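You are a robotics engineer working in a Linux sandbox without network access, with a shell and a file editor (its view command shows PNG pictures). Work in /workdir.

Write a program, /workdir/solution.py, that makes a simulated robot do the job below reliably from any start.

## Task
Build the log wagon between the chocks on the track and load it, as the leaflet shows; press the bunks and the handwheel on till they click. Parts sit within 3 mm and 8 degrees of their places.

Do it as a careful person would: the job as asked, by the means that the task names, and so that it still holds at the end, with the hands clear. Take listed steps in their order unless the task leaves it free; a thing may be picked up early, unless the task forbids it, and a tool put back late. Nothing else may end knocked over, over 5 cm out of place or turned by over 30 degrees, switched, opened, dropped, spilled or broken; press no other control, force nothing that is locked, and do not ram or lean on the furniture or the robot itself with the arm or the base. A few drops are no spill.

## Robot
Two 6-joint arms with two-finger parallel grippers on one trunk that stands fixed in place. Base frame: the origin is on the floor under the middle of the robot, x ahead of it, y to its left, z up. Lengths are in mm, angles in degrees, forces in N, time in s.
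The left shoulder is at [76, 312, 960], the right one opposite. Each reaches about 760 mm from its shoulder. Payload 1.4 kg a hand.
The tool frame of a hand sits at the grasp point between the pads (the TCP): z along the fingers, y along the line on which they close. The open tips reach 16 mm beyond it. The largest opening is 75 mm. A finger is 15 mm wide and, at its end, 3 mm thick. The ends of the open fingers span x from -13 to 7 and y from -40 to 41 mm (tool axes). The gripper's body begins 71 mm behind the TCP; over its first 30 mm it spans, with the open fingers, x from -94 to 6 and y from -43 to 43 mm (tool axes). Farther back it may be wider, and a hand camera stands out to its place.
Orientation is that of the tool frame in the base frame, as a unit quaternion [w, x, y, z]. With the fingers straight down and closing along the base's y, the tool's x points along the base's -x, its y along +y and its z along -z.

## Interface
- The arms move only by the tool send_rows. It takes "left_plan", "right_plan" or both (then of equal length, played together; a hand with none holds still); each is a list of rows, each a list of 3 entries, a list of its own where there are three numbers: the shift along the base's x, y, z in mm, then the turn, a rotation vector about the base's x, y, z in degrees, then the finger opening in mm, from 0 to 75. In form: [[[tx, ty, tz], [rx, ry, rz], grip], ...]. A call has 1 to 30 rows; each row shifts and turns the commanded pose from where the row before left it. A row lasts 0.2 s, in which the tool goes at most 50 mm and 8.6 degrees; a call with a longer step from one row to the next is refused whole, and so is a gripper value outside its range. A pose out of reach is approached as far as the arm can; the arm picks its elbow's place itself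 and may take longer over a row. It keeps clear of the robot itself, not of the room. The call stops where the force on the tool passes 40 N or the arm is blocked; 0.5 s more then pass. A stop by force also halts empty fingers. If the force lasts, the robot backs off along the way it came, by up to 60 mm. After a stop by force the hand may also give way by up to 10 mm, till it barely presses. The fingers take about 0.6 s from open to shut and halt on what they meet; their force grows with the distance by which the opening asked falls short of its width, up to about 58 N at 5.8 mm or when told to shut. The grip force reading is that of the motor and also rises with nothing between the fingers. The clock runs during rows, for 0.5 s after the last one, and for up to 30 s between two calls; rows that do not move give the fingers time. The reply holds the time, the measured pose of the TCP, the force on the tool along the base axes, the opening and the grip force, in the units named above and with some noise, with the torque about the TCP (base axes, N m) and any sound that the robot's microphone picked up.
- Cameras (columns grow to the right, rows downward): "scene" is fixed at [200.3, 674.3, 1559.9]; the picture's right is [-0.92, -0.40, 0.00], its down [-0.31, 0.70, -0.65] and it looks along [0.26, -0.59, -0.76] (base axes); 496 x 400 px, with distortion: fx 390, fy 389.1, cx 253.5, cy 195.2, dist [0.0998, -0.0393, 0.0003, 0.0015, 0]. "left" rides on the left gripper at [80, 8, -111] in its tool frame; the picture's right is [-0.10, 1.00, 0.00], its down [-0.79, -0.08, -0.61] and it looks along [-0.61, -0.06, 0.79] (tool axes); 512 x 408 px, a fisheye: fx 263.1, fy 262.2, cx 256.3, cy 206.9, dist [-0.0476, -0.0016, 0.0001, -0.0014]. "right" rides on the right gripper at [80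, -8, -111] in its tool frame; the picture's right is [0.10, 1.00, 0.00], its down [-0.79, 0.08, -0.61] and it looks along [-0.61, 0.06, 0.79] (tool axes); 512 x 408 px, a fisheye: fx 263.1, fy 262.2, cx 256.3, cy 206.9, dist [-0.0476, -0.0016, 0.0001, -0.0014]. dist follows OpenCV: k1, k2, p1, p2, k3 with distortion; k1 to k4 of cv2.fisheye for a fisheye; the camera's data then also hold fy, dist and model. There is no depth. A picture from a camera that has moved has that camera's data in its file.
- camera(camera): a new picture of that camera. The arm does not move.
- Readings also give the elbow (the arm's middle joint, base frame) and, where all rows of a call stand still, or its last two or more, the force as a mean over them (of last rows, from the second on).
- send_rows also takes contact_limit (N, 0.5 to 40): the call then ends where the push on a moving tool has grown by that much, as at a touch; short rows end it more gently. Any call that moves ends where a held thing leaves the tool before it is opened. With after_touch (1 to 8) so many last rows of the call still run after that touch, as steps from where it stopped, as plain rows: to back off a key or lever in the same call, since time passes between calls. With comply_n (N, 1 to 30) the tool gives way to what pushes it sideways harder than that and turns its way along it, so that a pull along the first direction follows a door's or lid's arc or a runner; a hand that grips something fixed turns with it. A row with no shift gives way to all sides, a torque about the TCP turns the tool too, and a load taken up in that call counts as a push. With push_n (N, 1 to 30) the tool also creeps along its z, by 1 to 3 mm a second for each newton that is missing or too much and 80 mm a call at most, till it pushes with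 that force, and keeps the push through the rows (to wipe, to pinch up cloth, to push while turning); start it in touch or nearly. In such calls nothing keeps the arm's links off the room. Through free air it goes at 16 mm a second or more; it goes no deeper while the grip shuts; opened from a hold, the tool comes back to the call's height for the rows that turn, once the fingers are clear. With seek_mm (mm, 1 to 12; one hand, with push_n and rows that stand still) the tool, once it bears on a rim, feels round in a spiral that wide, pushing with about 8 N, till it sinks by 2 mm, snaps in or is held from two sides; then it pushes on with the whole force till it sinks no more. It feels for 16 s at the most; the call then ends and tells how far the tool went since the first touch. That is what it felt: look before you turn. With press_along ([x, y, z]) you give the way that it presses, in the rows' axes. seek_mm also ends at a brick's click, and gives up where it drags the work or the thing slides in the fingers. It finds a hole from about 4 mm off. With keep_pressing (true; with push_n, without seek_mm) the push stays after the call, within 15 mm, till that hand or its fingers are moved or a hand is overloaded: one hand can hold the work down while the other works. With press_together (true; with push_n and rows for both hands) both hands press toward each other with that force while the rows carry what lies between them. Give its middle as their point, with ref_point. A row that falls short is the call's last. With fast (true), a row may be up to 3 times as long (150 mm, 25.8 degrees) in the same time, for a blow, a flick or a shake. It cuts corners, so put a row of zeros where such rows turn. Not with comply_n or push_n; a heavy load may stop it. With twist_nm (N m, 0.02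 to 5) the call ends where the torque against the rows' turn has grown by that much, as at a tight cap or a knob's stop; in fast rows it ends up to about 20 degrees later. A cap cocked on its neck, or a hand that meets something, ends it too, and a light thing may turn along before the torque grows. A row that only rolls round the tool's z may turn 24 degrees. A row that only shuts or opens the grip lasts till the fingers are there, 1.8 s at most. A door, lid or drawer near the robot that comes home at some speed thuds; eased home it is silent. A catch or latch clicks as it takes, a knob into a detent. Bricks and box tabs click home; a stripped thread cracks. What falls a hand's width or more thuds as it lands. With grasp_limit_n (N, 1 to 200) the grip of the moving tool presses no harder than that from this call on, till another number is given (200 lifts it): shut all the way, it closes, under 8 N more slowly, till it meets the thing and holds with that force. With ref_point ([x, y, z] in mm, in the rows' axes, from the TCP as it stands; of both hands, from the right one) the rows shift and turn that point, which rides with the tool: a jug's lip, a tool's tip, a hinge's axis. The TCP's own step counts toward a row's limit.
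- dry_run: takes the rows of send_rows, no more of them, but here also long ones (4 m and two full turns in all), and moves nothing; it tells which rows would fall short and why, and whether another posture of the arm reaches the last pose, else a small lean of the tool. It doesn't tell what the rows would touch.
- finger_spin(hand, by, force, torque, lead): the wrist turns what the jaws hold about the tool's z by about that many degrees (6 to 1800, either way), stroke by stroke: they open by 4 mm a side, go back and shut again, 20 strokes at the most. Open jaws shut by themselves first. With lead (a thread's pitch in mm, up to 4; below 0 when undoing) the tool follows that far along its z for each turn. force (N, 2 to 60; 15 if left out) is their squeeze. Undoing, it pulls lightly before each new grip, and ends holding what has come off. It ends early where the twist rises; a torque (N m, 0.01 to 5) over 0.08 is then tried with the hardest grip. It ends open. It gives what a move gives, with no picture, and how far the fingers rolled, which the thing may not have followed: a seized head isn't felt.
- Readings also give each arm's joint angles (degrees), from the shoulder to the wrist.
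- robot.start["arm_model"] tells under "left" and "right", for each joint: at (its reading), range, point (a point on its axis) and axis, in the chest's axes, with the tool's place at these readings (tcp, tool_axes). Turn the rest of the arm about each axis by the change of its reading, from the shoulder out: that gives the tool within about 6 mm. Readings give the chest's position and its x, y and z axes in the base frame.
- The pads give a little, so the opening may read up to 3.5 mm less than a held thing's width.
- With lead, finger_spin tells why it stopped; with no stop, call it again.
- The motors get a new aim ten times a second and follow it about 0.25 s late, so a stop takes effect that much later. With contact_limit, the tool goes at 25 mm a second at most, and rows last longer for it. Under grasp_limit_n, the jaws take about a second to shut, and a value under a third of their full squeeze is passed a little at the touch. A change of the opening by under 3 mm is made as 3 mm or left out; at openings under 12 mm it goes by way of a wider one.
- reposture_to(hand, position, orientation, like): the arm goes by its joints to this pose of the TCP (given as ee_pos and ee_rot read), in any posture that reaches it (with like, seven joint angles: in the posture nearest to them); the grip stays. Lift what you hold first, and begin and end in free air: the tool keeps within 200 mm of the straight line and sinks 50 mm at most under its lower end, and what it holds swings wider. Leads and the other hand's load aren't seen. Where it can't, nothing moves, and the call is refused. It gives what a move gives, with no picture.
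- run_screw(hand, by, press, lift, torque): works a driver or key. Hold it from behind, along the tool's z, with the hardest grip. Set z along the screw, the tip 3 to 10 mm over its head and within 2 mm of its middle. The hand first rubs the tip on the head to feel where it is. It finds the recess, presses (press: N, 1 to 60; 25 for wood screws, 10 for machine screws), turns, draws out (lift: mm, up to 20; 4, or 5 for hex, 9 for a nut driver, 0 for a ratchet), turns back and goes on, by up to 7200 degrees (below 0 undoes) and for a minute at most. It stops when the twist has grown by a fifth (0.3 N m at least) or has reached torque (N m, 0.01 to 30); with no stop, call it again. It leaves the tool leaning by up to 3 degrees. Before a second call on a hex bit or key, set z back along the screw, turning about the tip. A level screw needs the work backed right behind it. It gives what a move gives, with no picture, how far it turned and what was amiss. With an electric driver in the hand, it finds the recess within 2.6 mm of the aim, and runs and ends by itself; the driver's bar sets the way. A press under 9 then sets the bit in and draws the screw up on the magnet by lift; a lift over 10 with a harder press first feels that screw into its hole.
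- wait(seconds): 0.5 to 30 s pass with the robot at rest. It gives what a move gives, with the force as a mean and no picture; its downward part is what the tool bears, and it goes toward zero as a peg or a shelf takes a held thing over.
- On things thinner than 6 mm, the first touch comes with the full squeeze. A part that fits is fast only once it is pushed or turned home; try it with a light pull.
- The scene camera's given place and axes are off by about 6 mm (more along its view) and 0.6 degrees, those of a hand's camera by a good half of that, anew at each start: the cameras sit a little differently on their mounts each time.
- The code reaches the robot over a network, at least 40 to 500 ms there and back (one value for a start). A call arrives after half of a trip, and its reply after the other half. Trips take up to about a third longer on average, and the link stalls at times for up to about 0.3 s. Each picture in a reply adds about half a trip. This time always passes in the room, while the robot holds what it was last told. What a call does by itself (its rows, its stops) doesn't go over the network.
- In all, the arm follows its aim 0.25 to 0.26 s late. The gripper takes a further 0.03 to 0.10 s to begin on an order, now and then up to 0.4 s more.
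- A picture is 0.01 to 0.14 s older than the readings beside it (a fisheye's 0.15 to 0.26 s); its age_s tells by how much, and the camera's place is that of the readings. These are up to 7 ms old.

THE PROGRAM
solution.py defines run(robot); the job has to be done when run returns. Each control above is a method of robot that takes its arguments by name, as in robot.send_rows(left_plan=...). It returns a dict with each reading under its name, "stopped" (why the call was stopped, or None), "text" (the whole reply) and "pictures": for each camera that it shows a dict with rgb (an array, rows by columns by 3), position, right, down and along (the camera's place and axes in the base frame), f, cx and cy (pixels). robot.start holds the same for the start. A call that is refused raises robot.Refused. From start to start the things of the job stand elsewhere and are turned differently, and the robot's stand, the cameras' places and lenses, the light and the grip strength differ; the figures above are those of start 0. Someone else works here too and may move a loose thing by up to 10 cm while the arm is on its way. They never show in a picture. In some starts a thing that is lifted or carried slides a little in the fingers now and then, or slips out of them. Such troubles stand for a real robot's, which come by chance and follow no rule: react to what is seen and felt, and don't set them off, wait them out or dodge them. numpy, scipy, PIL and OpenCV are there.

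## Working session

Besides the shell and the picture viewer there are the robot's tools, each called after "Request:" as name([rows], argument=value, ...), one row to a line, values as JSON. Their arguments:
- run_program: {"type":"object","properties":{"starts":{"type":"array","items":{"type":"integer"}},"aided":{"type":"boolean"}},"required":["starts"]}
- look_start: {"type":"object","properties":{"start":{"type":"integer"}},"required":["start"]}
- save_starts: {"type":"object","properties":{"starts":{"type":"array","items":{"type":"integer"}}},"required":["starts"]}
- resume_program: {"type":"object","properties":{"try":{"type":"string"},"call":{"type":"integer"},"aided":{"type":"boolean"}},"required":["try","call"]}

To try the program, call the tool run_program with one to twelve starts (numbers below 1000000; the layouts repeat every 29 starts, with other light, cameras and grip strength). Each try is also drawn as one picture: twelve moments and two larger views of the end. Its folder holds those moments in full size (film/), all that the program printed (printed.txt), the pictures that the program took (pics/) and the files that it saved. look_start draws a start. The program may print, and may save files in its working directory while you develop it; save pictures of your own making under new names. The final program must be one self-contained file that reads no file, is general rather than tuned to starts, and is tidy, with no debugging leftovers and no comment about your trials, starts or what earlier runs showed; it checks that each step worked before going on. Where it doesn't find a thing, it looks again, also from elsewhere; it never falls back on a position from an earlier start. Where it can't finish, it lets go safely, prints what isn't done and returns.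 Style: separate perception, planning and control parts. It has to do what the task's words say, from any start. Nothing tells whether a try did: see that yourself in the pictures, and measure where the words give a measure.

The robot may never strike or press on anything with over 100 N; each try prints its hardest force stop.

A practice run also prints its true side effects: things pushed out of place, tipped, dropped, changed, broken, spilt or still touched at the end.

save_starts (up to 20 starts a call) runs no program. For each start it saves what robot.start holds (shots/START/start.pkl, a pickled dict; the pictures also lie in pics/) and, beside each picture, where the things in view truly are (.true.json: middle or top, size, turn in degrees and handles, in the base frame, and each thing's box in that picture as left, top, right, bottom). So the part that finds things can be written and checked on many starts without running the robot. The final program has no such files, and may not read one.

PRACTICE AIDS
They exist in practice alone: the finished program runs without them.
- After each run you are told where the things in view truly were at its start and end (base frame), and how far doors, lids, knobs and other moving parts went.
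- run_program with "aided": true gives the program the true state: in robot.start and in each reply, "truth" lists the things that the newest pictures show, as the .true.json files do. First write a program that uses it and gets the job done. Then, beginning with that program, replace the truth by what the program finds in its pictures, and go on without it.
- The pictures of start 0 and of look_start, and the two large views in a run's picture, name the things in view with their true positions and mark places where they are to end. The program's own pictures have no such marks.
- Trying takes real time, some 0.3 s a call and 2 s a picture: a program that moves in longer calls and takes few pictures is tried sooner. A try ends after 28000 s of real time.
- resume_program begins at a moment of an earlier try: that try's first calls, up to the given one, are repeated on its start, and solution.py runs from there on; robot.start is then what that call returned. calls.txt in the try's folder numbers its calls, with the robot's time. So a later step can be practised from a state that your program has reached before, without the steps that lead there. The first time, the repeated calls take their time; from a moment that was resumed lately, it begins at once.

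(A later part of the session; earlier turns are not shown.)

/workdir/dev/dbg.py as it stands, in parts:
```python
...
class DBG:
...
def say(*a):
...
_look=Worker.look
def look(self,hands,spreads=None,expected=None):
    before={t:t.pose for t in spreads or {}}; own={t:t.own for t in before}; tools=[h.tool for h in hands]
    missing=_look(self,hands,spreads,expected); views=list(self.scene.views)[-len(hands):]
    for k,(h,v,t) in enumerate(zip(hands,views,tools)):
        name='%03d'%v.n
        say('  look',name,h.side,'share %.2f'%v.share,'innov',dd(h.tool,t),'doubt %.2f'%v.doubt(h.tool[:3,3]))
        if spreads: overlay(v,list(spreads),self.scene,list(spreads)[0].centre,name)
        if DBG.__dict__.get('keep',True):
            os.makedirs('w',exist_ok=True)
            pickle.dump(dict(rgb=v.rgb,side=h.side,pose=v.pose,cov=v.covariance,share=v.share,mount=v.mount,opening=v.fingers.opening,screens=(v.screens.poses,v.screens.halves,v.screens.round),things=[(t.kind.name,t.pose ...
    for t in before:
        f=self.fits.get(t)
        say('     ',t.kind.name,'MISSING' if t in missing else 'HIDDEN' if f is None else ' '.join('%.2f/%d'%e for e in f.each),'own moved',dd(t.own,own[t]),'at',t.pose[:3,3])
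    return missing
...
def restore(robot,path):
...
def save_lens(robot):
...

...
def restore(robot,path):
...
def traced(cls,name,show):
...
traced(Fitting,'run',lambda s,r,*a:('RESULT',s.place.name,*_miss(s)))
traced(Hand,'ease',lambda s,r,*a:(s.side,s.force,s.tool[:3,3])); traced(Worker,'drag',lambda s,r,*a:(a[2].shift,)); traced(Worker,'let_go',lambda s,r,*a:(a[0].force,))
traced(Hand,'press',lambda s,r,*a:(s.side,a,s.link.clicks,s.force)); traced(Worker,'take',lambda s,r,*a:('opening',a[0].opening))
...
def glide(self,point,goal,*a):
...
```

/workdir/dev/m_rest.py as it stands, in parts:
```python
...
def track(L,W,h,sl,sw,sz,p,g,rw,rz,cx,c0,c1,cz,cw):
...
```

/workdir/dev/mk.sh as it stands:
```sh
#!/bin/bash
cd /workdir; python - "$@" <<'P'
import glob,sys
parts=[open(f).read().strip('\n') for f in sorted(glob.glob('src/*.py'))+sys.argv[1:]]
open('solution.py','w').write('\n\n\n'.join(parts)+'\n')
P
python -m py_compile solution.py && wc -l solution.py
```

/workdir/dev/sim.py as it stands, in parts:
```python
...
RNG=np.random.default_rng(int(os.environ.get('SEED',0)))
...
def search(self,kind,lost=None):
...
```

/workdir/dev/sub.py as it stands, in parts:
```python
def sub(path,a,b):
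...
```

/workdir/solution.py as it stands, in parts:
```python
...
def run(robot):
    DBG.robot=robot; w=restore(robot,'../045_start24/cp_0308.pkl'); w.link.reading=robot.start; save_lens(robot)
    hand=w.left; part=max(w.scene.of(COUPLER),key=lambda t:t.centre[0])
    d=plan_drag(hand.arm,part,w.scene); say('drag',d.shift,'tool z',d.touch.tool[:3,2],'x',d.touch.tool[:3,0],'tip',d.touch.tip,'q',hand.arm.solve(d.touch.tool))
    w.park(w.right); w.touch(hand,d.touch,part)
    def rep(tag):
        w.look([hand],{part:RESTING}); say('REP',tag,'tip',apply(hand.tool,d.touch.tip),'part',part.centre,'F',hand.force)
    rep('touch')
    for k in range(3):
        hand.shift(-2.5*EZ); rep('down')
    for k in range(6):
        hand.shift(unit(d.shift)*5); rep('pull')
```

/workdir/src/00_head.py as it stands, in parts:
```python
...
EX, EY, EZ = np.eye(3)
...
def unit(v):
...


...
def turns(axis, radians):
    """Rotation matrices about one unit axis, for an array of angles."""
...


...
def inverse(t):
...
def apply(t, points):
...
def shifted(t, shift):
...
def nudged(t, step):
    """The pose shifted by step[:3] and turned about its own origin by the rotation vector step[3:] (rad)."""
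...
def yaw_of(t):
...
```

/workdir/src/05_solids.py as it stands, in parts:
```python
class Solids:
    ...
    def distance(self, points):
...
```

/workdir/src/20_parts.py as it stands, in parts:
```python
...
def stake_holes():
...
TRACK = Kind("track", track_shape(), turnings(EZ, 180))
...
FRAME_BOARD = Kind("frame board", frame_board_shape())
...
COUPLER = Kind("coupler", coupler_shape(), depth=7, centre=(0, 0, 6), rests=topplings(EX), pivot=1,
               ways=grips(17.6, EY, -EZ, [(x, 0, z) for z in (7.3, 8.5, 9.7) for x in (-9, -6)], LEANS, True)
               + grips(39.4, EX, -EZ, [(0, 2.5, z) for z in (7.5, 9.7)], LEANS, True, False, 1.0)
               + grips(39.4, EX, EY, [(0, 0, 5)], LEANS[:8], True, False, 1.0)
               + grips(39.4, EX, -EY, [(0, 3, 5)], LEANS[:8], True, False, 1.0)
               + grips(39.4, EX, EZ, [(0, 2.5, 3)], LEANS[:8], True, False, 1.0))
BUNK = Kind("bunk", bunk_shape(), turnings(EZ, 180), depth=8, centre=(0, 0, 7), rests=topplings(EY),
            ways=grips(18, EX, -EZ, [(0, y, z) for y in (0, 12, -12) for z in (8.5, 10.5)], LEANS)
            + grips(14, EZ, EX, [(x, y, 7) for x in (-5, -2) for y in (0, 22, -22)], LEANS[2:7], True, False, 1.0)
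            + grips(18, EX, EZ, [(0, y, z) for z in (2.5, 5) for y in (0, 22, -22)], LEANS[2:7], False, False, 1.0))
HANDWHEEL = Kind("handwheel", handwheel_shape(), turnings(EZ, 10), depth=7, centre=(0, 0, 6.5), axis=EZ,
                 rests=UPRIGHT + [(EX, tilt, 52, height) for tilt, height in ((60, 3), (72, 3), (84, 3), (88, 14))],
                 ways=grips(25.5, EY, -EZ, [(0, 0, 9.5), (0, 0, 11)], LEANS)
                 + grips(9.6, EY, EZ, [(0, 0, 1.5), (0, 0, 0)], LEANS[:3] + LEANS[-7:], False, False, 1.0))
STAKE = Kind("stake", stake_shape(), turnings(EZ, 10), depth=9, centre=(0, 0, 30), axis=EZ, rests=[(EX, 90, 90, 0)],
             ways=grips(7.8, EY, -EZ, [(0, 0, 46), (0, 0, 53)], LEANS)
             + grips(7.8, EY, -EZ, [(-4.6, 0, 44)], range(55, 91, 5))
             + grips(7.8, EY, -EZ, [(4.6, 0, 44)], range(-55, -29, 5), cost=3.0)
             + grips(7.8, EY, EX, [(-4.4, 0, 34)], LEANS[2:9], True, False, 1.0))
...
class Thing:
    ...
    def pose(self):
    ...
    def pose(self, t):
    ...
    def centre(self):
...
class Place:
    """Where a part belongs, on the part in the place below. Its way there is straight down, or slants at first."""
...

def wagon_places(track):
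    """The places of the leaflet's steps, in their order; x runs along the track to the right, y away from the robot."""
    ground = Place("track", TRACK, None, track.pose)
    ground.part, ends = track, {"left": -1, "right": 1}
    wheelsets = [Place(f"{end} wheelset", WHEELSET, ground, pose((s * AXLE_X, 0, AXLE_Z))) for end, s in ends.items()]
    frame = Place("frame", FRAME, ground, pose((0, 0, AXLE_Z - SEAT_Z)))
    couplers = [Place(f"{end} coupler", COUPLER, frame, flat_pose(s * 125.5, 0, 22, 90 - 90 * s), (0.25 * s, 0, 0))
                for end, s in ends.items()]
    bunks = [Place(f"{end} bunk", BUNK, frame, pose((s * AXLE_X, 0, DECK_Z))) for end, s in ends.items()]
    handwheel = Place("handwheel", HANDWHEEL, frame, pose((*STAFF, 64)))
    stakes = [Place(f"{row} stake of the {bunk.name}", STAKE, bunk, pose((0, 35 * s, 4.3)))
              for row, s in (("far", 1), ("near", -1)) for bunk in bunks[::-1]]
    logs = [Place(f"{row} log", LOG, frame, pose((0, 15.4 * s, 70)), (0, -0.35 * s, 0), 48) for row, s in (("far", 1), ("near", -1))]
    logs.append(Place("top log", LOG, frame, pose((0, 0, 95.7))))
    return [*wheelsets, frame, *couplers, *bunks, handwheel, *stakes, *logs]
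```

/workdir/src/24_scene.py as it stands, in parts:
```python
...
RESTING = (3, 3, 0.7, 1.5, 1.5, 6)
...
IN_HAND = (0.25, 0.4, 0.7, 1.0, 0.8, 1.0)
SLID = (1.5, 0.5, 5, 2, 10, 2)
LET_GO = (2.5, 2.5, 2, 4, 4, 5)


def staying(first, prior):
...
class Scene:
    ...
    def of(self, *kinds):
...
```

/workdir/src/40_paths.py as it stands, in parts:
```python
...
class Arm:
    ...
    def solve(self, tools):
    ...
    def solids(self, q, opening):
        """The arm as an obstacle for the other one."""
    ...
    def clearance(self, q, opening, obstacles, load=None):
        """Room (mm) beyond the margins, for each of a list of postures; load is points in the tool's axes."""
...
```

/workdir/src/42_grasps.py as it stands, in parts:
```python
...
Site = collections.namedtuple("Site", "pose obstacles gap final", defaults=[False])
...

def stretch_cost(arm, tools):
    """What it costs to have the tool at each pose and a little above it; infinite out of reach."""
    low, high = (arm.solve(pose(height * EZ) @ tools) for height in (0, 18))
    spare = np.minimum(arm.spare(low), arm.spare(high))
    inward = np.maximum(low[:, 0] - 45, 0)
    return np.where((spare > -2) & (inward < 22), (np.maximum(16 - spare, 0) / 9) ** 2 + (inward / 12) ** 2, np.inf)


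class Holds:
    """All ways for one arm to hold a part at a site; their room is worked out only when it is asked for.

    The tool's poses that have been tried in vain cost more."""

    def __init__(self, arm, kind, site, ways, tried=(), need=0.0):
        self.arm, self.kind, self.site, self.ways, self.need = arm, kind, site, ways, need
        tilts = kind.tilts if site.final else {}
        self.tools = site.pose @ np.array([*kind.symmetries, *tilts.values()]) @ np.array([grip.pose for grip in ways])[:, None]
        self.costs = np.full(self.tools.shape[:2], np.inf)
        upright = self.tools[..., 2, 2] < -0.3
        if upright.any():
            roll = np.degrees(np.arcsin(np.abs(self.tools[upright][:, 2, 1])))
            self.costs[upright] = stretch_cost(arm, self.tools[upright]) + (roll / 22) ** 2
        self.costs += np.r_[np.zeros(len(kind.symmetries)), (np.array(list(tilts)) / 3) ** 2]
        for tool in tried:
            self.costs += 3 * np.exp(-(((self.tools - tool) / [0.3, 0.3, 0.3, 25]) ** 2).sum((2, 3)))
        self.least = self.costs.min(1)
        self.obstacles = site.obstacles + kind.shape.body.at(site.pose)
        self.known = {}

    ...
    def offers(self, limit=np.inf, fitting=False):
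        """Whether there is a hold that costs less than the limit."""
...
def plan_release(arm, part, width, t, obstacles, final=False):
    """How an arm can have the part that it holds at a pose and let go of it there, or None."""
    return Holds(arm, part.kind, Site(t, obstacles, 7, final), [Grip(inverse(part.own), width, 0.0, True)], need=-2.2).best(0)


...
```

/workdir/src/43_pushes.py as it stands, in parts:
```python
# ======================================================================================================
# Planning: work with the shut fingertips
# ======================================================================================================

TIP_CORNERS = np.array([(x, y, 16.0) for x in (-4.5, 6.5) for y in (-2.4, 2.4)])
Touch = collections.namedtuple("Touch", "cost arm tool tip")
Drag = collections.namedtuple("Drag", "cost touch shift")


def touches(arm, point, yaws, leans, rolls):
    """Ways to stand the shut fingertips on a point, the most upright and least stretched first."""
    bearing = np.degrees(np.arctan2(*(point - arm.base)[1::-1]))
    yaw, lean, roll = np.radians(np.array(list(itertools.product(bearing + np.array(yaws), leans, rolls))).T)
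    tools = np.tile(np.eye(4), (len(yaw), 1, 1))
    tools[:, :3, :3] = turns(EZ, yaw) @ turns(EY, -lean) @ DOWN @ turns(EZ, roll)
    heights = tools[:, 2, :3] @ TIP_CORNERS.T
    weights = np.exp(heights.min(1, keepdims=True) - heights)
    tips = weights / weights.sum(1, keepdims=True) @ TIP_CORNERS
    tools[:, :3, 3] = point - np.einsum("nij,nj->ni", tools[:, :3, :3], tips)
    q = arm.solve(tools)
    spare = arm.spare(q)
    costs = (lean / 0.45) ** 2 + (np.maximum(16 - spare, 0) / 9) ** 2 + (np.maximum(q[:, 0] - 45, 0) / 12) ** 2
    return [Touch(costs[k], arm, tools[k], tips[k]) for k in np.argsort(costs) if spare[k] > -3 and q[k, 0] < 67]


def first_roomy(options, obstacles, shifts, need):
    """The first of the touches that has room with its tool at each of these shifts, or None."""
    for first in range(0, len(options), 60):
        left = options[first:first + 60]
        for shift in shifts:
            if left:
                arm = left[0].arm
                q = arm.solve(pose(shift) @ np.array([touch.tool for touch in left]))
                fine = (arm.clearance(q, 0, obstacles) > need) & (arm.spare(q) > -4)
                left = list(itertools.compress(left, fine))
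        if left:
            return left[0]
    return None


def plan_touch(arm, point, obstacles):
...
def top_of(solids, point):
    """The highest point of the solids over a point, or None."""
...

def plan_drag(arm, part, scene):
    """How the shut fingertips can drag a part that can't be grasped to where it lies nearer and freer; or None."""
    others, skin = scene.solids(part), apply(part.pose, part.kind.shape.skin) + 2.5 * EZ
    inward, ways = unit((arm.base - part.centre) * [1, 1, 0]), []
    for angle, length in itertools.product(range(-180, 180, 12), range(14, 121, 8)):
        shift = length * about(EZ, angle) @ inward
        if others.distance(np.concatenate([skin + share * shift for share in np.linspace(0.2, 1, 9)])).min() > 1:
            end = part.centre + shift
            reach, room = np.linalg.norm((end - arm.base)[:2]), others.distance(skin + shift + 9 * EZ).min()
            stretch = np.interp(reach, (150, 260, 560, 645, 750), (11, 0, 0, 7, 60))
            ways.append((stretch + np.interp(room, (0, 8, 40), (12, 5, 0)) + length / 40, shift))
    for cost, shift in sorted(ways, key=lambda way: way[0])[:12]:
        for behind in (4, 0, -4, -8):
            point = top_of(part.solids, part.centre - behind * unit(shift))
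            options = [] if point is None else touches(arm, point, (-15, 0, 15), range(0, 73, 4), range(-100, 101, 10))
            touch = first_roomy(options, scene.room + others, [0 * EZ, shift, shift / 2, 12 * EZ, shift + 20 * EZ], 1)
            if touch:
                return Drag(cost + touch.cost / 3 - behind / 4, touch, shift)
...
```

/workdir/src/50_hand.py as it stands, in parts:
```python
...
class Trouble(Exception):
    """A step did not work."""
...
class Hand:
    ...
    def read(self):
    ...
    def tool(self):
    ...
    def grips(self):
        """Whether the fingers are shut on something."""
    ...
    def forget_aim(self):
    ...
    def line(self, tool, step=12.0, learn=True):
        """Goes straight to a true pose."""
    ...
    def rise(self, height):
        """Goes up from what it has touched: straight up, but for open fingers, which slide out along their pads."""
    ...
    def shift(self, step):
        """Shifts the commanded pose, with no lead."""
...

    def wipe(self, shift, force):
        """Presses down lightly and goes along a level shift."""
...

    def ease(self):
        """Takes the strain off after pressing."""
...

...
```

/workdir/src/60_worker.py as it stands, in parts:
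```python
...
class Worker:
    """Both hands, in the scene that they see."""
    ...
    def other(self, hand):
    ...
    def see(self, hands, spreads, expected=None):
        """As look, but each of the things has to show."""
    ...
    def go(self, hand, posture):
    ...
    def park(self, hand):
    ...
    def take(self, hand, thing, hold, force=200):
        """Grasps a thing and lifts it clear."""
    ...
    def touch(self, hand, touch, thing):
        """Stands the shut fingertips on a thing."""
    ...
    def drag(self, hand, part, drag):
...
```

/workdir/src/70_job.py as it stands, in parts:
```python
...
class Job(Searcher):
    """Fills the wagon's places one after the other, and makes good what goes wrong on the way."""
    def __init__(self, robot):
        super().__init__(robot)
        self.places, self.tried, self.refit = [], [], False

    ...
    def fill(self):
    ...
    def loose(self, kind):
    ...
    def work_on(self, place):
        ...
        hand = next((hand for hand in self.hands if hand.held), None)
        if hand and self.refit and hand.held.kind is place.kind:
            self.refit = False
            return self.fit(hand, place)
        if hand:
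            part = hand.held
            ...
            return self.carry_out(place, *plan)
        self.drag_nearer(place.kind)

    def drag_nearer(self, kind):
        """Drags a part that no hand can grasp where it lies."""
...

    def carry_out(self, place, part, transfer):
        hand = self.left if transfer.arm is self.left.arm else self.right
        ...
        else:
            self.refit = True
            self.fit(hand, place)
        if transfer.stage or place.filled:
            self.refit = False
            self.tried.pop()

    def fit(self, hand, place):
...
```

```bash
cd /workdir && cat > /tmp/main.py <<'E'
def run(robot):
    DBG.robot=robot; w=restore(robot,'../045_start24/cp_0308.pkl'); w.link.reading=robot.start; save_lens(robot)
    hand=w.left; arm=hand.arm; cp=max(w.scene.of(COUPLER),key=lambda t:t.centre[0]); hw=w.scene.of(HANDWHEEL)[0]
    w.park(w.right)
    def trial(name,part,point,rolls,leans,way,down=12,n=5):
        try:
            t=first_roomy(touches(arm,point,(-20,-10,0,10,20),leans,rolls),w.scene.room+w.scene.solids(part),[0*EZ,12*EZ],0.5)
            if t is None: return say('REP',name,'no touch')
            say('REP',name,'tool z',t.tool[:3,2],'x',t.tool[:3,0],'tip',t.tip,'q',arm.solve(t.tool))
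            w.touch(hand,t,part)
            def rep(tag):
                w.look([hand],{part:RESTING}); say('REP',name,tag,'tip',apply(hand.tool,t.tip),'part',part.centre,'up %.2f'%part.pose[2,2],'F',hand.force)
            rep('touch')
            for k in range(3): hand.shift(-down/3*EZ+way*1.0)
            rep('down')
            for k in range(n):
                hand.shift(way*5); 
                if k%2==0: rep('pull')
            hand.forget_aim(); hand.rise(25); w.look([hand],{part:RESTING}); say('REP',name,'end',part.centre)
        except Trouble as e: say('REP',name,'trouble',e); hand.forget_aim(); hand.rise(25)
    inward=unit((arm.base-cp.centre)*[1,1,0])
    say('REP cp',cp.pose[:3,0],cp.centre,inward)
    near=cp.centre+cp.pose[:3,0]*np.sign(cp.pose[:3,0]@inward)*11
    trial('cp45',cp,top_of(cp.solids,near),(-45,45),range(40,73,2),inward)
    trial('cp60',cp,top_of(cp.solids,near),(-62,62),range(40,73,2),inward)
    trial('hw0',hw,top_of(hw.solids,hw.centre),(0,),range(30,60,2),unit(inward*0.3-EY),8,3)
E
dev/mk.sh dev/dbg.py /tmp/main.py
```

```text
3010 solution.py
```

Request:
resume_program(try="045_start24", call=308)

```text
start 24: the program ran to its end; ended at 587 s after 74 calls; force stops 0; side effects: none; picture: runs/047_start24/film.png
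truly, at the start (base frame, mm): wheelset middle [417.0, -25.0, 764.0], turned -129.0 degrees; wheelset middle [447.0, -132.0, 768.0], turned -86.0 degrees; wagon frame middle [526.0, 453.0, 785.0], turned 0.0 degrees; knuckle coupler middle [557.0, 365.0, 756.0], turned -90.0 degrees; knuckle coupler middle [776.0, 391.0, 748.0], turned -51.0 degrees; stake middle [403.0, 366.0, 783.0], turned -90.0 degrees; stake middle [440.0, 365.0, 783.0], turned -90.0 degrees; stake middle [477.0, 365.0, 783.0], turned -90.0 degrees; stake middle [514.0, 365.0, 783.0], turned -90.0 degrees; log middle [644.0, -132.0, 765.0], turned -86.0 degrees; log middle [588.0, -136.0, 765.0], turned -86.0 degrees; log middle [532.0, -140.0, 765.0], turned -86.0 degrees; log bunk middle [451.0, -186.0, 757.0], turned -86.0 degrees; log bunk middle [454.0, -234.0, 757.0], turned -86.0 degrees; brake handwheel middle [702.0, 370.0, 748.0], turned -144.0 degrees; wheel and log board middle [530.0, -140.0, 748.0], turned -86.0 degrees
truly, at the end (base frame, mm): wheelset middle [576.0, 200.0, 784.0], turned -87.0 degrees; wheelset middle [582.0, 97.0, 784.0], turned -86.0 degrees; wagon frame middle [579.0, 149.0, 810.0], turned -86.0 degrees; knuckle coupler middle [570.0, 274.0, 803.0], turned 94.0 degrees; knuckle coupler middle [776.0, 391.0, 748.0], turned -52.0 degrees; stake middle [403.0, 366.0, 783.0], turned -90.0 degrees; stake middle [440.0, 365.0, 783.0], turned -90.0 degrees; stake middle [477.0, 365.0, 783.0], turned -90.0 degrees; stake middle [514.0, 365.0, 783.0], turned -90.0 degrees; log middle [644.0, -132.0, 765.0], turned -86.0 degrees; log middle [588.0, -136.0, 765.0], turned -86.0 degrees; log middle [532.0, -140.0, 765.0], turned -86.0 degrees; log bunk middle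 [451.0, -186.0, 757.0], turned -86.0 degrees; log bunk middle [454.0, -234.0, 757.0], turned -86.0 degrees; brake handwheel middle [701.0, 366.0, 750.0], turned -157.0 degrees; wagon frame board middle [526.0, 413.0, 752.0], turned -90.0 degrees
```

```bash
cd /workdir && grep -E "REP|>>" runs/047_start24/log.txt | cut -c1-220
```

```text
[309 0s] REP cp [ 0.65 -0.76 -0.03] [793.55 390.27 747.69] [-0.99 -0.12  0.  ]
[309 0s] REP cp45 tool z [ 0.88 -0.04 -0.47] x [-0.3   0.72 -0.62] tip [ 6.49 -2.17 16.  ] q [ -6.78  82.8   41.57  -6.07  81.93 -49.32]
[322 1s] REP cp45 touch tip [785.85 399.03 751.65] part [794.68 390.2  748.01] up 1.00 F [-8.  -0.9  3.6]
[326 1s] REP cp45 down tip [789.45 399.77 751.42] part [794.71 389.97 748.08] up 1.00 F [-3.1 -1.   4.1]
[328 1s] REP cp45 pull tip [787.73 399.86 751.19] part [794.12 389.73 747.86] up 1.00 F [6.4 0.2 0.8]
[331 2s] REP cp45 pull tip [778.16 398.7  751.28] part [793.95 389.43 747.87] up 1.00 F [ 6.7 -0.2 -0.3]
[334 2s] REP cp45 pull tip [765.98 397.01 747.13] part [794.7  391.5  747.77] up 1.00 F [7.9 0.7 0.8]
[336 2s] REP cp45 end [794.51 389.87 747.91]
[336 2s] REP cp60 tool z [ 0.86  0.27 -0.44] x [ 0.07 -0.9  -0.42] tip [ 6.39  2.3  16.  ] q [ -9.26  81.51  48.81 -14.08  97.52  65.7 ]
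[348 3s] REP cp60 touch tip [785.51 399.91 751.56] part [794.27 390.38 747.95] up 1.00 F [-8.  -1.5  2.7]
[352 3s] REP cp60 down tip [787.64 400.34 751.15] part [794.17 390.34 747.93] up 1.00 F [ 0.1 -0.1  3.5]
[354 3s] REP cp60 pull tip [785.41 400.02 751.07] part [794.18 390.36 747.94] up 1.00 F [7.  0.4 1. ]
[357 4s] REP cp60 pull tip [774.05 404.13 749.87] part [794.63 389.98 748.02] up 1.00 F [ 9.2  0.6 -0.2]
[360 4s] REP cp60 pull tip [764.15 407.17 751.17] part [794.21 390.25 747.93] up 1.00 F [ 9.3  2.6 -0.4]
[362 4s] REP cp60 end [793.72 390.61 747.86]
[362 4s] REP hw0 tool z [ 0.74  0.08 -0.67] x [-0.67 -0.07 -0.74] tip [ 6.5 -0.  16. ] q [-5.84 70.12 53.79  8.09 90.    0.01]
[371 5s] REP hw0 touch tip [719.52 369.15 755.49] part [719.46 369.12 748.43] up 1.00 F [-6.8 -1.6  2. ]
[375 6s] REP hw0 down tip [725.09 367.06 754.49] part [719.46 368.77 748.39] up 1.00 F [-0.2  0.5  2.4]
[377 6s] REP hw0 pull tip [726.12 359.05 753.33] part [719.46 368.77 748.39] up 1.00 F [-1.6  0.   1.9]
[380 6s] REP hw0 pull tip [717.77 349.59 743.01] part [719.46 368.77 748.39] up 1.00 F [ 5.8  0.2 -2.4]
[382 6s] REP hw0 end [719.46 368.77 748.39]
```

```bash
cd /workdir && cat dev/sim.py; cat dev/simall.sh dev/simsum.sh; cat dev/sub.py; sed -n 1,160p src/05_solids.py | grep -n "def \|class "
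```

```text
# offline dry run of the job with perfect hands:  python dev/sim.py RUNDIR/cp.pkl [v]
exec(open('/workdir/dev/off.py').read())
VERB='v' in sys.argv[2:]
LINES=[]
def say(*a):
    s=' '.join(str(x) for x in a)
    if VERB or s.startswith(('PLAN','PRINT','!!')): builtins.print(s[:190],flush=True)
def print(*a): say('PRINT',*a)
def put(hand,q):
    t=hand.kinematics.forward(q); r=hand.link.reading
    r[hand.side+'_ee_pos']=t[:3,3]; x,y,z,w_=Rotation.from_matrix(t[:3,:3]).as_quat(); r[hand.side+'_ee_rot']=[w_,x,y,z]
    hand.last_joints=np.array(q); hand.aim=np.array(q); DBG.n+=1
def follow(self,path,learn=True):
    sp=self.kinematics.spare(np.array(path)).min()
    if sp<-5: say('!! spare %.1f'%sp,self.side)
    put(self,path[-1])
Hand.follow=follow
def glide(self,point,goal,pace=1,push=4):
    self.line(shifted(self.tool,goal-apply(self.tool,point))); return 0.
Hand.glide=glide
def press(self,force,**o): self.link.clicks+= 'keep_pressing' not in o
Hand.press=press; Hand.ease=lambda s:None
def set_opening(self,opening,force=None):
    self.asked_opening=float(opening); self.link.reading[self.side+'_opening']=opening if opening else getattr(DBG,'width',0); DBG.width=0; return self.opening
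Hand.set_opening=set_opening
_take=Worker.take
def take(self,hand,thing,hold,*a):
    hand.set_opening(hold.opening); so=hand.set_opening
    def s2(o,force=None):
        if o==0: DBG.width=hold.grip.width-1.5
        return so(o,force)
    hand.set_opening=s2
    try: return _take(self,hand,thing,hold,*a)
    finally: del hand.set_opening
Worker.take=take
Worker.look=lambda s,*a,**k: []
_face=Worker.face
def face(self,hand,*a,**k):
    r=_face(self,hand,*a,**k)
    if not r: say('!! no view for',hand.side)
    return r
Worker.face=face
_plan_path=plan_path
def plan_path(*a,**k):
    t0=time.process_time(); r=_plan_path(*a,**k)
    if time.process_time()-t0>4: say('!! slow path %.0fs'%(time.process_time()-t0),r is not None)
    return r
Job.work_on=_work_on
RNG=np.random.default_rng(int(os.environ.get('SEED',0)))
Hand.wipe=lambda s,shift,f: s.line(shifted(s.tool,shift))
_drag=Worker.drag
def drag(self,hand,part,d):
    say('PLAN drag',part.kind.name,d.shift,'to r=%.0f'%np.linalg.norm((part.centre+d.shift-hand.arm.base)[:2])); _drag(self,hand,part,d)
    rot=about(EZ,RNG.uniform(0,360))@about(EX,53) if part.kind is HANDWHEEL else about(EZ,RNG.uniform(-20,20))@part.pose[:3,:3]
    part.pose=flat_pose(*part.centre[:2],MAT_Z)@part.kind.lying(rot)
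Worker.drag=drag
def search(self,kind,lost=None):
    if lost is None: raise SystemExit('LACKS '+kind.name)
    return lost.pose
Job.search=search
def load(path):
    w=restore(None,path)
    if not hasattr(w.scene,'wall'): w.scene.wall=w.scene.of(TRACK)[0].pose[1,3]-617; w.scene.headroom=0
    return w
if __name__=='__main__' and len(sys.argv)>1:
    w=load(sys.argv[1]); t0=time.process_time()
    if not w.places: w.places=wagon_places(w.scene.of(TRACK)[0])
    _t=Job.break_off; DBG.tr=0
    def bo(self):
        DBG.tr+=1
        if DBG.tr>3: raise SystemExit('GIVE UP')
        _t(self)
    Job.break_off=bo
    w.fill(); Job.break_off=_t; w.finish()
    builtins.print('DONE' if all(p.done for p in w.places) else 'NOT DONE','%.0fs'%(time.process_time()-t0))
#!/bin/bash
cd /workdir; export OMP_NUM_THREADS=1 OPENBLAS_NUM_THREADS=1
cat ${1:-/tmp/cps.txt} | xargs -P2 -I{} bash -c 'n=$(echo {} | sed -E "s/.*start([0-9]+).*/\1/"); timeout 400 python dev/sim.py {} > /tmp/sim/$n.txt 2>&1'
for f in $(ls /tmp/sim/*.txt | sort -V); do echo "== $(basename $f) $(tail -1 $f | cut -c1-80) stages $(grep -c 'stage \[' $f)"; grep -E "^(!!|PRINT|PLAN drag)" $f | uniq -c | cut -c1-110 | head -6; done
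def sub(path,a,b):
    path='/workdir/src/'+path.replace('.py','')+'.py' if '/' not in path else path
    s=open(path).read(); assert s.count(a)==1,(path,s.count(a),a); open(path,'w').write(s.replace(a,b))
1:class Solids:
4:    def __init__(self, poses=(), halves=(), round_=()):
9:    def __add__(self, other):
13:    def __len__(self):
16:    def at(self, t):
19:    def grown(self, margin):
22:    def near(self, point, radius):
26:    def _local(self, points):
31:    def distances(self, points):
39:    def distance(self, points):
42:    def hides(self, points, eye, skin=0.25):
60:def box(x, y, z):
66:def cylinder(a, b, radius):
74:def union(bodies):
78:def spaced(half, step):
83:def circle(centre, radius, step, rot=np.eye(3)):
90:def sharp_edges(body, step):
105:def thinned(points, count):
114:class Shape:
117:    def __init__(self, body, step=3.0, drawn=None, rings=(), slot=None):
140:    def outline(self, eye):
```

```bash
cd /workdir && python3 - <<'E'
exec(open('/workdir/dev/sub.py').read())
s=open('src/43_pushes.py').read()
s=s[:s.index('def plan_drag')].rstrip()+'\n'
open('src/43_pushes.py','w').write(s)
sub('43_pushes','''Drag = collections.namedtuple("Drag", "cost touch shift")
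''','')
sub('43_pushes','''def touches(arm, point, yaws, leans, rolls):
    """Ways to stand the shut fingertips on a point, the most upright and least stretched first."""''','''def touches(arm, point, yaws, leans, rolls, corners=TIP_CORNERS):
    """Ways to stand the lowest of some corners of the tool on a point, the most upright and least stretched first."""''')
sub('43_pushes','heights = tools[:, 2, :3] @ TIP_CORNERS.T','heights = tools[:, 2, :3] @ corners.T')
sub('43_pushes','weights.sum(1, keepdims=True) @ TIP_CORNERS','weights.sum(1, keepdims=True) @ corners')
sub('43_pushes','def first_roomy(options, obstacles, shifts, need):','def first_roomy(options, obstacles, shifts, need, opening=0.0, load=None):')
sub('43_pushes','arm.clearance(q, 0, obstacles) > need','arm.clearance(q, opening, obstacles, load) > need')
open('src/44_raking.py','w').write('''# ======================================================================================================
# Planning: raking in a part that lies beyond the fingers' grasp, with a stake
# ======================================================================================================

RAKE_GRIPS = grips(7.8, EY, -EZ, [(0, 0, 54)], (10, 20, 30))
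RAKE_TIP = np.array([0.0, 0.0, 5.0])
LONGEST_STROKE = 15.0
Stroke = collections.namedtuple("Stroke", "first last shift")


def better_spots(arm, part, others):
    """Level shifts that leave a part nearer and freer, one for each direction, the best first."""
    skin, others = apply(part.pose, part.kind.shape.skin), others.near(part.centre, 200)
    lengths = np.arange(0, 121, 6)[:, None]
    shifts = lengths[..., None] * (turns(EZ, np.radians(range(0, 360, 12))) @ EX)
    low, high = (np.array([[others.distance(skin + shift + height * EZ).min() for shift in row] for row in shifts])
                 for height in (2.5, 11.5))
    reach = np.linalg.norm((part.centre + shifts - arm.base)[..., :2], axis=2)
    costs = np.interp(reach, (150, 260, 560, 645, 750), (11, 0, 0, 7, 60)) + np.interp(high, (0, 8, 40), (12, 5, 0))
    costs[1:] += lengths[1:] / 40 + np.interp(np.minimum.accumulate(low[1:]), (1, 1.5, 12), (999, 4, 0))
    best = costs.min(0)
    return [shifts[costs[:, k].argmin(), k] for k in np.argsort(best) if best[k] < costs[0, 0]]


def plan_stroke(arm, part, held, room, others):
    """The poses between which a stake, held so, pushes a part some way towards a better spot; or None.

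    The stake leans over the part, which keeps that from toppling."""
    middle = np.r_[part.centre[:2], apply(part.pose, part.kind.shape.hull)[:, 2].min() + 8.5]
    shaft, load = np.outer(np.arange(1, 45, 2), EZ), apply(held, STAKE.shape.skin)
    for shift in better_spots(arm, part, others)[:8]:
        way, options = unit(shift), []
        behind = middle - np.outer(np.arange(100), way)
        start = behind[part.solids.distance(behind) < 11][-1]
        for touch in touches(arm, start, range(-20, 21, 10), range(0, 81, 3), range(-75, 76, 15), apply(held, [RAKE_TIP])):
            up = touch.tool[:3, :3] @ held[:3, 2]
            pitch = np.degrees(np.arctan2(up[2], up @ way))
            if 38 < pitch < 100 and up[2] > 0.55:
                options.append(touch._replace(cost=touch.cost + ((pitch - 58) / 10) ** 2 + (np.cross(up, way)[2] / 0.35) ** 2))
        shift = way * min(np.linalg.norm(shift), LONGEST_STROKE)
        options.sort(key=lambda touch: touch.cost)
        touch = first_roomy(options, room + others, [0 * EZ, shift + 6 * way, 18 * EZ], 1, 7.8, load)
        if touch:
            slid = [shifted(touch.tool @ held, length * way) for length in range(-8, 24)]
            contact = next((t for t in slid if part.solids.distance(apply(t, shaft)).min() < 3.3), slid[-1])
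            return Stroke(shifted(contact, -6 * way), shifted(contact, shift), shift)
    return None


def plan_raking(arm, part, stakes, scene):
    """The stake with which an arm can best rake a part, and how it is taken; or None."""
    options = []
    for stake in stakes:
        holds = Holds(arm, STAKE, Site(stake.pose, scene.room + scene.solids(stake), 8), RAKE_GRIPS)
        options += [(stake, hold) for hold in map(holds.best, range(len(RAKE_GRIPS))) if hold]
    for stake, hold in sorted(options, key=lambda option: option[1].cost + option[1].grip.cost)[:6]:
        if plan_stroke(arm, part, inverse(hold.grip.pose), scene.room, scene.solids(part, stake)):
            return stake, hold
    return None


def easy_to_take(arm, part, obstacles):
    return Holds(arm, part.kind, Site(part.pose, obstacles, 8), part.kind.grips).offers(6.5)
''')
s=open('src/60_worker.py').read()
s=s[:s.index('    def drag(self')]+'''    def rake(self, hand, part):
        """Pushes a part with the stake that the hand holds, stroke by stroke, till it is easy to take."""
        stake, scene = hand.held, self.scene

        def tool_for(t, height=0.0):
            return shifted(t, height * EZ) @ inverse(stake.own)

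        for _ in range(20):
            others, planned = scene.solids(part, stake), part.centre
            stroke = plan_stroke(hand.arm, part, stake.own, scene.room, others)
            if stroke is None or easy_to_take(hand.arm, part, scene.room + others):
                return
            self.go(hand, hand.arm.solve(tool_for(stroke.first, 16)))
            self.see([hand], {part: RESTING, stake: IN_HAND})
            if np.linalg.norm(part.centre - planned) < 2:
                hand.line(tool_for(stroke.first, 5), 3)
                hand.glide(apply(stake.own, RAKE_TIP), apply(stroke.first, RAKE_TIP), 1.5)
                hand.line(tool_for(stroke.last), 3)
                hand.rise(16)
                part.pose = shifted(part.pose, stroke.shift)
                self.see([hand], {part: PUSHED})
'''
open('src/60_worker.py','w').write(s)
sub('24_scene','''LET_GO = (2.5, 2.5, 2, 4, 4, 5)
''','''LET_GO = (2.5, 2.5, 2, 4, 4, 5)
PUSHED = (5, 5, 0.7, 1.5, 1.5, 14)
''')
s=open('src/50_hand.py').read()
a=s.index('    def wipe('); b=s.index('    def ease(')
open('src/50_hand.py','w').write(s[:a]+s[b:])
s=open('src/70_job.py').read()
a=s.index('    def drag_nearer('); b=s.index('    def carry_out(')
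s=s[:a]+'''    def rake_nearer(self, kind):
        """Borrows a stake to rake in a part that no hand can grasp where it lies."""
        for part, hand in itertools.product(self.loose(kind), self.hands):
            plan = plan_raking(hand.arm, part, [stake for stake in self.loose(STAKE) if stake is not part], self.scene)
            if plan:
                stake, hold = plan
                self.rack = next((hole for board in self.scene.of(FRAME_BOARD) for hole in rack_places(board)
                                  if hole.holds(stake)), None)
                self.park(self.other(hand))
                self.take(hand, stake, hold)
                self.bound_for = self.rack
                return self.rake(hand, part)
        raise Trouble(f"there is no way to take a {kind.name}")

'''+s[b:]
open('src/70_job.py','w').write(s)
sub('70_job','self.drag_nearer(place.kind)','self.rake_nearer(place.kind)')
sub('70_job','self.places, self.tried, self.refit = [], [], False','self.places, self.tried, self.bound_for, self.rack = [], [], None, None')
sub('70_job','''        if hand and self.refit and hand.held.kind is place.kind:
            self.refit = False
            return self.fit(hand, place)
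''','''        bound_for, self.bound_for = self.bound_for, None
        if hand and bound_for and bound_for in (place, self.rack):
            return self.fit(hand, bound_for)
''')
sub('70_job','''            self.refit = True
''','''            self.bound_for = place
''')
sub('70_job','''            self.refit = False
            self.tried.pop()''','''            self.tried.pop()''')
sub('20_parts','''def wagon_places(track):
    """The places of the leaflet's steps, in their order; x runs along the track to the right, y away from the robot."""
    ground = Place("track", TRACK, None, track.pose)
    ground.part, ends = track, {"left": -1, "right": 1}
''','''def place_of(landmark):
    place = Place(landmark.kind.name, landmark.kind, None, landmark.pose)
    place.part = landmark
    return place


def rack_places(board):
    return [Place("borrowed stake", STAKE, place_of(board), hole) for hole in stake_holes()]


def wagon_places(track):
    """The places of the leaflet's steps, in their order; x runs along the track to the right, y away from the robot."""
    ground, ends = place_of(track), {"left": -1, "right": 1}
''')
# lenient release
sub('42_grasps','''def stretch_cost(arm, tools):''','''def stretch_cost(arm, tools, leeway=0.0):''')
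sub('42_grasps','''(spare > -2) & (inward < 22)''','''(spare > -2 - leeway) & (inward < 22 + leeway)''')
sub('42_grasps','''    The tool's poses that have been tried in vain cost more."""

    def __init__(self, arm, kind, site, ways, tried=(), need=0.0):
        self.arm, self.kind, self.site, self.ways, self.need = arm, kind, site, ways, need''','''    The tool's poses that have been tried in vain cost more. Leeway eases the demands on room and reach."""

    def __init__(self, arm, kind, site, ways, tried=(), leeway=0.0):
        self.arm, self.kind, self.site, self.ways, self.need = arm, kind, site, ways, -leeway''')
sub('42_grasps','stretch_cost(arm, self.tools[upright]) +','stretch_cost(arm, self.tools[upright], 1.5 * leeway) +')
sub('42_grasps','need=-2.2','leeway=2.2')
# harness
s=open('dev/dbg.py').read()
s=s.replace("traced(Worker,'drag',lambda s,r,*a:(a[2].shift,)); ","traced(Worker,'rake',lambda s,r,*a:('RAKED',a[1].centre,'r %.0f'%np.linalg.norm((a[1].centre-a[0].arm.base)[:2]))); ")
s+='''_restore3=restore
def restore(robot,path):
    w=_restore3(robot,path)
    if not hasattr(w,'bound_for'): w.bound_for=w.rack=None
    return w
_plan_stroke=plan_stroke
def plan_stroke(arm,part,held,*a):
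    t0=time.process_time(); s=_plan_stroke(arm,part,held,*a)
    if s is None: say('PLAN stroke NONE')
    else: tool=s.first@inverse(held); say('PLAN stroke',part.kind.name,part.centre,'r %.0f'%np.linalg.norm((part.centre-arm.base)[:2]),'yaw %.0f'%yaw_of(part.pose),'shift',s.shift[:2],'up',s.first[:3,2],'q',arm.solve(tool).round(),'%.1fs'%(time.process_time()-t0))
    return s
'''
open('dev/dbg.py','w').write(s)
s=open('dev/sim.py').read()
a=s.index('Hand.wipe='); b=s.index('def search(')
s=s[:a]+'''def look(self,hands,spreads=None,expected=None):
    for t,sp in (spreads or {}).items():
        if sp is PUSHED: t.pose=nudged(t.pose,np.r_[RNG.normal(size=2)*2,0,0,0,RNG.normal()*0.2])
    return []
Worker.look=look
'''+s[b:]
open('dev/sim.py','w').write(s)
E
dev/mk.sh dev/dbg.py; head -12 dev/off.py; for s in 3 7; do timeout 280 python dev/sim.py $(grep "start$s/" /tmp/cps.txt) > /tmp/s$s.txt 2>&1 & done; wait; cut -c1-190 /tmp/s3.txt | head -40; cut -c1-190 /tmp/s7.txt | head -30
```

```text
3058 solution.py
exec(open('/workdir/dev/data.py').read())
exec(open('/workdir/dev/dbg.py').read())
sys.tracebacklimit=6
print=builtins.print
def say(*a): builtins.print(*a)
def checkpoint(w,name): pass
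PLAN left wheelset [ 406.15 -140.07  763.88] left cost 1.2 take [ 0.57 -0.37 -0.74] 22 put [ 0.5  -0.   -0.87] 14 stage None 0.6s
PLAN right wheelset [ 476.14 -214.59  768.41] right cost 1.3 take [ 0.5   0.05 -0.87] 22 put [ 0.5   0.3  -0.81] 14 stage None 0.2s
PLAN frame [540.23 362.37 785.24] left cost 6.9 take [ 0.86 -0.04 -0.5 ] 30 put [ 0.03 -0.87 -0.5 ] 22 stage None 0.1s
PLAN left coupler [586.92 285.77 755.83] left cost 6.1 take [ 0.54 -0.16 -0.82] 34 put [ 0.11 -0.57 -0.81] 26 stage None 0.8s
PLAN right coupler NONE 0.3s
PLAN stroke coupler [799.37 341.49 747.8 ] r 743 yaw 68 shift [-13.7  -6.1] up [-0.82  0.06  0.57] q [ -6.  81.  40.   4.  72. -87.] 0.2s
PLAN stroke coupler [799.37 341.49 747.8 ] r 743 yaw 68 shift [-13.7  -6.1] up [-0.82  0.06  0.57] q [ -6.  81.  40.   4.  72. -87.] 0.1s
PLAN stroke coupler [785.9  335.11 747.8 ] r 729 yaw 76 shift [-13.7  -6.1] up [-0.79  0.05  0.62] q [ -5.  77.  46.   6.  73. -88.] 0.3s
PLAN stroke coupler [772.4  327.92 747.8 ] r 715 yaw 80 shift [-13.7  -6.1] up [-0.71 -0.12  0.69] q [ -3.  75.  44.  15. 105.  89.] 0.3s
PLAN stroke coupler [761.32 323.74 747.8 ] r 704 yaw 72 shift [-12.14  -8.82] up [-0.71 -0.12  0.69] q [ -3.  71.  52.  11. 105.  89.] 0.3s
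PLAN stroke coupler [746.65 313.67 747.8 ] r 689 yaw 72 shift [-12.14  -8.82] up [-0.64 -0.09  0.76] q [ -3.  71.  47.  22. 103.  90.] 0.3s
PLAN stroke coupler [729.91 304.46 747.8 ] r 672 yaw 58 shift [-12.14  -8.82] up [-0.6  -0.06  0.79] q [ -2.  68.  50.  24. 102.  91.] 0.4s
PLAN stroke coupler [716.32 294.56 747.8 ] r 658 yaw 54 shift [-4.01 -4.46] up [-0.58 -0.19  0.79] q [  3.  67.  54.  21.  93. -71.] 0.4s
PLAN stroke coupler [713.13 292.19 747.8 ] r 655 yaw 53 shift [-0.63 -5.97] up [-0.51 -0.39  0.76] q [  8.  69.  52.  22. 110. -51.] 0.5s
PLAN stroke coupler [715.23 284.89 747.8 ] r 657 yaw 57 shift [-5.48 -2.44] up [-0.57 -0.03  0.82] q [ -1.  67.  51.  28. 101.  91.] 0.5s
PLAN stroke NONE
PLAN right coupler [711.58 282.65 747.8 ] left cost 7.4 take [ 0.66  0.38 -0.64] 44 put [-0.   -0.77 -0.64] 34 stage [443.11  59.51 742.23] 1.4s
PLAN right coupler [443.29  59.54 748.22] right cost 4.8 take [-0.26  0.73 -0.63] 34 put [ 0.07  0.77 -0.64] 26 stage None 0.8s
PLAN left bunk [ 445.02 -353.32  755.13] right cost 0.9 take [ 0.02  0.13 -0.99] 34 put [ 0.  0. -1.] 30 stage [398.5  -54.98 742.  ] 0.9s
PLAN left bunk [398.49 -54.96 749.  ] left cost 0.8 take [ 0.   -0.5  -0.87] 34 put [ 0.54 -0.   -0.84] 26 stage None 0.1s
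PLAN right bunk [ 477.52 -268.51  756.95] right cost 1.4 take [ 0.64  0.03 -0.76] 34 put [ 0.68 -0.   -0.73] 26 stage None 0.1s
PLAN handwheel [713.92 238.58 748.59] left cost 2.3 take [ 0.73 -0.13 -0.67] 42 put [ 0.8 -0.  -0.6] 34 stage None 0.1s
PLAN far stake of the right bunk [414.69 279.57 785.99] left cost 0.8 take [ 0.55  0.17 -0.82] 24 put [ 0.61 -0.1  -0.79] 16 stage None 0.3s
PLAN far stake of the left bunk [525.49 274.81 782.6 ] left cost 0.5 take [ 0.32 -0.39 -0.86] 24 put [ 0.54 -0.   -0.84] 16 stage None 0.3s
PLAN near stake of the right bunk [451.68 278.04 781.89] left cost 1.9 take [ 0.67  0.24 -0.7 ] 24 put [ 0.65 -0.35 -0.67] 16 stage None 0.1s
PLAN near stake of the left bunk [488.61 276.31 782.37] left cost 1.1 take [ 0.64 -0.01 -0.76] 24 put [ 0.68 -0.   -0.73] 16 stage None 0.1s
PLAN far log [ 560.3  -225.71  764.95] right cost 2.8 take [ 0.02  0.5  -0.86] 46 put [ 0.47  0.5  -0.73] 38 stage None 1.3s
PLAN near log [ 617.45 -293.94  765.51] right cost 6.7 take [ 0.3  -0.15 -0.94] 46 put [ 0.79  0.17 -0.59] 38 stage None 5.9s
PLAN top log [ 672.9  -221.68  764.43] right cost 7.9 take [ 0.47  0.01 -0.88] 37 put [ 0.  0. -1.] 42 stage [398.5  -34.98 756.62] 28.4s
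PLAN top log [398.49 -34.96 756.62] left cost 4.3 take [-0.38 -0.66 -0.64] 46 put [ 0.14 -0.77 -0.63] 38 stage None 1.5s
DONE 72s
PLAN left wheelset [462.89 -59.19 768.57] left cost 0.3 take [ 0.42  0.01 -0.91] 22 put [ 0.42 -0.   -0.91] 14 stage None 0.2s
PLAN right wheelset [ 474.25 -120.13  768.07] left cost 1.0 take [ 0.42 -0.24 -0.88] 22 put [ 0.42 -0.16 -0.89] 14 stage None 0.2s
PLAN frame [552.84 453.11 785.46] left cost 5.7 take [ 0.76 -0.   -0.64] 30 put [ 0.03 -0.77 -0.64] 22 stage None 0.2s
PLAN left coupler [581.77 339.33 755.66] left cost 4.5 take [ 0.16  0.3  -0.94] 34 put [ 0.1  -0.34 -0.93] 26 stage None 0.4s
PLAN right coupler NONE 0.9s
PLAN stroke coupler [806.57 363.23 747.4 ] r 748 yaw -77 shift [-12.14  -8.82] up [-0.82  0.04  0.57] q [ -7.  80.  42.   3.  72. -87.] 0.2s
PLAN stroke coupler [806.57 363.23 747.4 ] r 748 yaw -77 shift [-12.14  -8.82] up [-0.82  0.04  0.57] q [ -7.  80.  42.   3.  72. -87.] 0.2s
PLAN stroke coupler [794.7  354.14 747.4 ] r 736 yaw -70 shift [-12.14  -8.82] up [-0.79  0.04  0.62] q [ -6.  77.  46.   5.  73. -88.] 0.3s
PLAN stroke coupler [782.78 344.24 747.4 ] r 723 yaw -66 shift [-12.14  -8.82] up [-0.75  0.04  0.65] q [ -5.  74.  49.   8.  74. -89.] 0.4s
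PLAN stroke coupler [773.24 337.33 747.4 ] r 713 yaw -74 shift [-12.14  -8.82] up [-0.71 -0.13  0.69] q [ -3.  73.  49.  12. 105.  89.] 0.4s
PLAN stroke coupler [758.58 327.27 747.4 ] r 698 yaw -73 shift [-12.14  -8.82] up [-0.68 -0.11  0.73] q [ -3.  70.  52.  15. 104.  90.] 0.5s
PLAN stroke coupler [741.77 318.04 747.4 ] r 681 yaw -88 shift [-10.04 -11.15] up [-0.64 -0.09  0.76] q [ -3.  67.  55.  17. 103.  90.] 0.5s
PLAN stroke coupler [730.27 305.81 747.4 ] r 669 yaw -91 shift [-12.14  -8.82] up [-0.6  -0.08  0.79] q [  1.  67.  53.  21.  86. -80.] 0.6s
PLAN stroke coupler [718.96 299.08 747.4 ] r 658 yaw -93 shift [-10.04 -11.15] up [-0.58 -0.19  0.79] q [  4.  66.  55.  20.  93. -71.] 0.6s
PLAN right coupler [718.96 299.08 747.4 ] left cost 15.3 take [ 0.72 -0.03 -0.69] 55 put [ 0.61  0.35 -0.71] 51 stage [392.67 138.   742.  ] 4.7s
PLAN right coupler [392.62 138.02 748.  ] right cost 11.0 take [-0.38  0.66 -0.64] 34 put [ 0.11  0.77 -0.63] 26 stage None 5.4s
PLAN left bunk [ 455.5  -222.61  756.81] right cost 0.6 take [ 0.17  0.01 -0.98] 34 put [ 0.15 -0.09 -0.98] 30 stage [392.67  48.   742.  ] 0.8s
PLAN left bunk [392.68  47.99 749.  ] left cost 0.4 take [ 0.3  -0.17 -0.94] 34 put [ 0.39 -0.   -0.92] 26 stage None 0.1s
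PLAN right bunk [ 457.68 -174.95  756.75] right cost 1.0 take [ 0.    0.01 -1.  ] 34 put [ 0.  0. -1.] 30 stage [392.67  48.   742.  ] 0.9s
PLAN right bunk [392.68  47.99 749.  ] left cost 0.8 take [ 0.43 -0.25 -0.87] 34 put [ 0.55 -0.   -0.84] 26 stage None 0.1s
PLAN handwheel [637.62 373.31 755.64] left cost 1.6 take [ 0.47  0.19 -0.86] 42 put [ 0.68 -0.   -0.73] 34 stage None 0.2s
PLAN far stake of the right bunk [505.   365.23 785.99] left cost 0.4 take [ 0.34 -0.   -0.94] 24 put [ 0.37 -0.12 -0.92] 16 stage None 0.4s
PLAN far stake of the left bunk [541.93 365.13 782.2 ] left cost 0.1 take [ 0.33  0.11 -0.94] 24 put [ 0.39 -0.   -0.92] 16 stage None 0.3s
PLAN near stake of the right bunk [431.08 365.34 781.91] left cost 0.9 take [ 0.21 -0.53 -0.82] 24 put [ 0.58 -0.2  -0.79] 16 stage None 0.2s
PLAN near stake of the left bunk [468.16 365.24 782.16] left cost 0.5 take [ 0.37  0.34 -0.86] 24 put [ 0.54 -0.09 -0.84] 16 stage None 0.1s
PLAN far log [ 543.48 -138.71  765.07] right cost 1.4 take [ 0.02  0.34 -0.94] 46 put [ 0.17  0.3  -0.94] 42 stage [392.67  58.   756.62] 4.5s
PLAN far log [392.68  57.99 756.62] left cost 1.2 take [-0.17 -0.3  -0.94] 46 put [ 0.37 -0.34 -0.86] 38 stage None 1.0s
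PLAN near log [ 599.44 -141.11  765.12] right cost 6.9 take [ 0.17  0.49 -0.86] 46 put [ 0.69  0.5  -0.52] 38 stage None 4.6s
PLAN top log [ 655.36 -143.71  765.15] right cost 4.8 take [ 0.32  0.48 -0.82] 46 put [ 0.43 -0.25 -0.87] 42 stage [392.67  58.   756.62] 8.2s
PLAN top log [392.69  58.   756.62] left cost 1.6 take [-0.15  0.09 -0.98] 46 put [ 0.22 -0.17 -0.96] 38 stage None 0.6s
```

```bash
cd /workdir && cat > /tmp/main.py <<'E'
class Stop(Exception): pass
def run(robot):
    DBG.robot=robot; w=restore(robot,'../045_start24/cp_0308.pkl'); w.link.reading=robot.start; save_lens(robot)
    wo=Job.work_on
    def work_on(self,place):
        if place.kind is BUNK or DBG.n>620: raise Stop
        return wo(self,place)
    Job.work_on=work_on
    try: w.fill()
    except Stop: pass
    except Exception: say(traceback.format_exc())
E
dev/mk.sh dev/dbg.py /tmp/main.py
```

```text
3071 solution.py
```

Request:
resume_program(try="045_start24", call=308)

```text
start 24: the program ran to its end; ended at 980 s after 337 calls; force stops 0; side effects: none; picture: runs/048_start24/film.png
truly, at the start (base frame, mm): wheelset middle [417.0, -25.0, 764.0], turned -129.0 degrees; wheelset middle [447.0, -132.0, 768.0], turned -86.0 degrees; wagon frame middle [526.0, 453.0, 785.0], turned 0.0 degrees; knuckle coupler middle [557.0, 365.0, 756.0], turned -90.0 degrees; knuckle coupler middle [776.0, 391.0, 748.0], turned -51.0 degrees; stake middle [403.0, 366.0, 783.0], turned -90.0 degrees; stake middle [440.0, 365.0, 783.0], turned -90.0 degrees; stake middle [477.0, 365.0, 783.0], turned -90.0 degrees; stake middle [514.0, 365.0, 783.0], turned -90.0 degrees; log middle [644.0, -132.0, 765.0], turned -86.0 degrees; log middle [588.0, -136.0, 765.0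], turned -86.0 degrees; log middle [532.0, -140.0, 765.0], turned -86.0 degrees; log bunk middle [451.0, -186.0, 757.0], turned -86.0 degrees; log bunk middle [454.0, -234.0, 757.0], turned -86.0 degrees; brake handwheel middle [702.0, 370.0, 748.0], turned -144.0 degrees; wheel and log board middle [530.0, -140.0, 748.0], turned -86.0 degrees
truly, at the end (base frame, mm): wheelset middle [585.0, 202.0, 784.0], turned -89.0 degrees; wheelset middle [586.0, 98.0, 784.0], turned -89.0 degrees; wagon frame middle [585.0, 150.0, 810.0], turned -89.0 degrees; knuckle coupler middle [582.0, 276.0, 803.0], turned 92.0 degrees; knuckle coupler middle [430.0, 142.0, 748.0], turned 0.0 degrees; stake middle [403.0, 366.0, 783.0], turned -90.0 degrees; stake middle [440.0, 365.0, 783.0], turned -178.0 degrees; stake middle [477.0, 365.0, 783.0], turned -90.0 degrees; stake middle [514.0, 365.0, 783.0], turned -90.0 degrees; log middle [644.0, -132.0, 765.0], turned -86.0 degrees; log middle [588.0, -136.0, 765.0], turned -86.0 degrees; log middle [532.0, -140.0, 765.0], turned -86.0 degrees; log bunk middle [451.0, -186.0, 757.0], turned -86.0 degrees; log bunk middle [454.0, -234.0, 757.0], turned -86.0 degrees; brake handwheel middle [702.0, 370.0, 748.0], turned -144.0 degrees; chocked track middle [585.0, 150.0, 758.0], turned -90.0 degrees
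```

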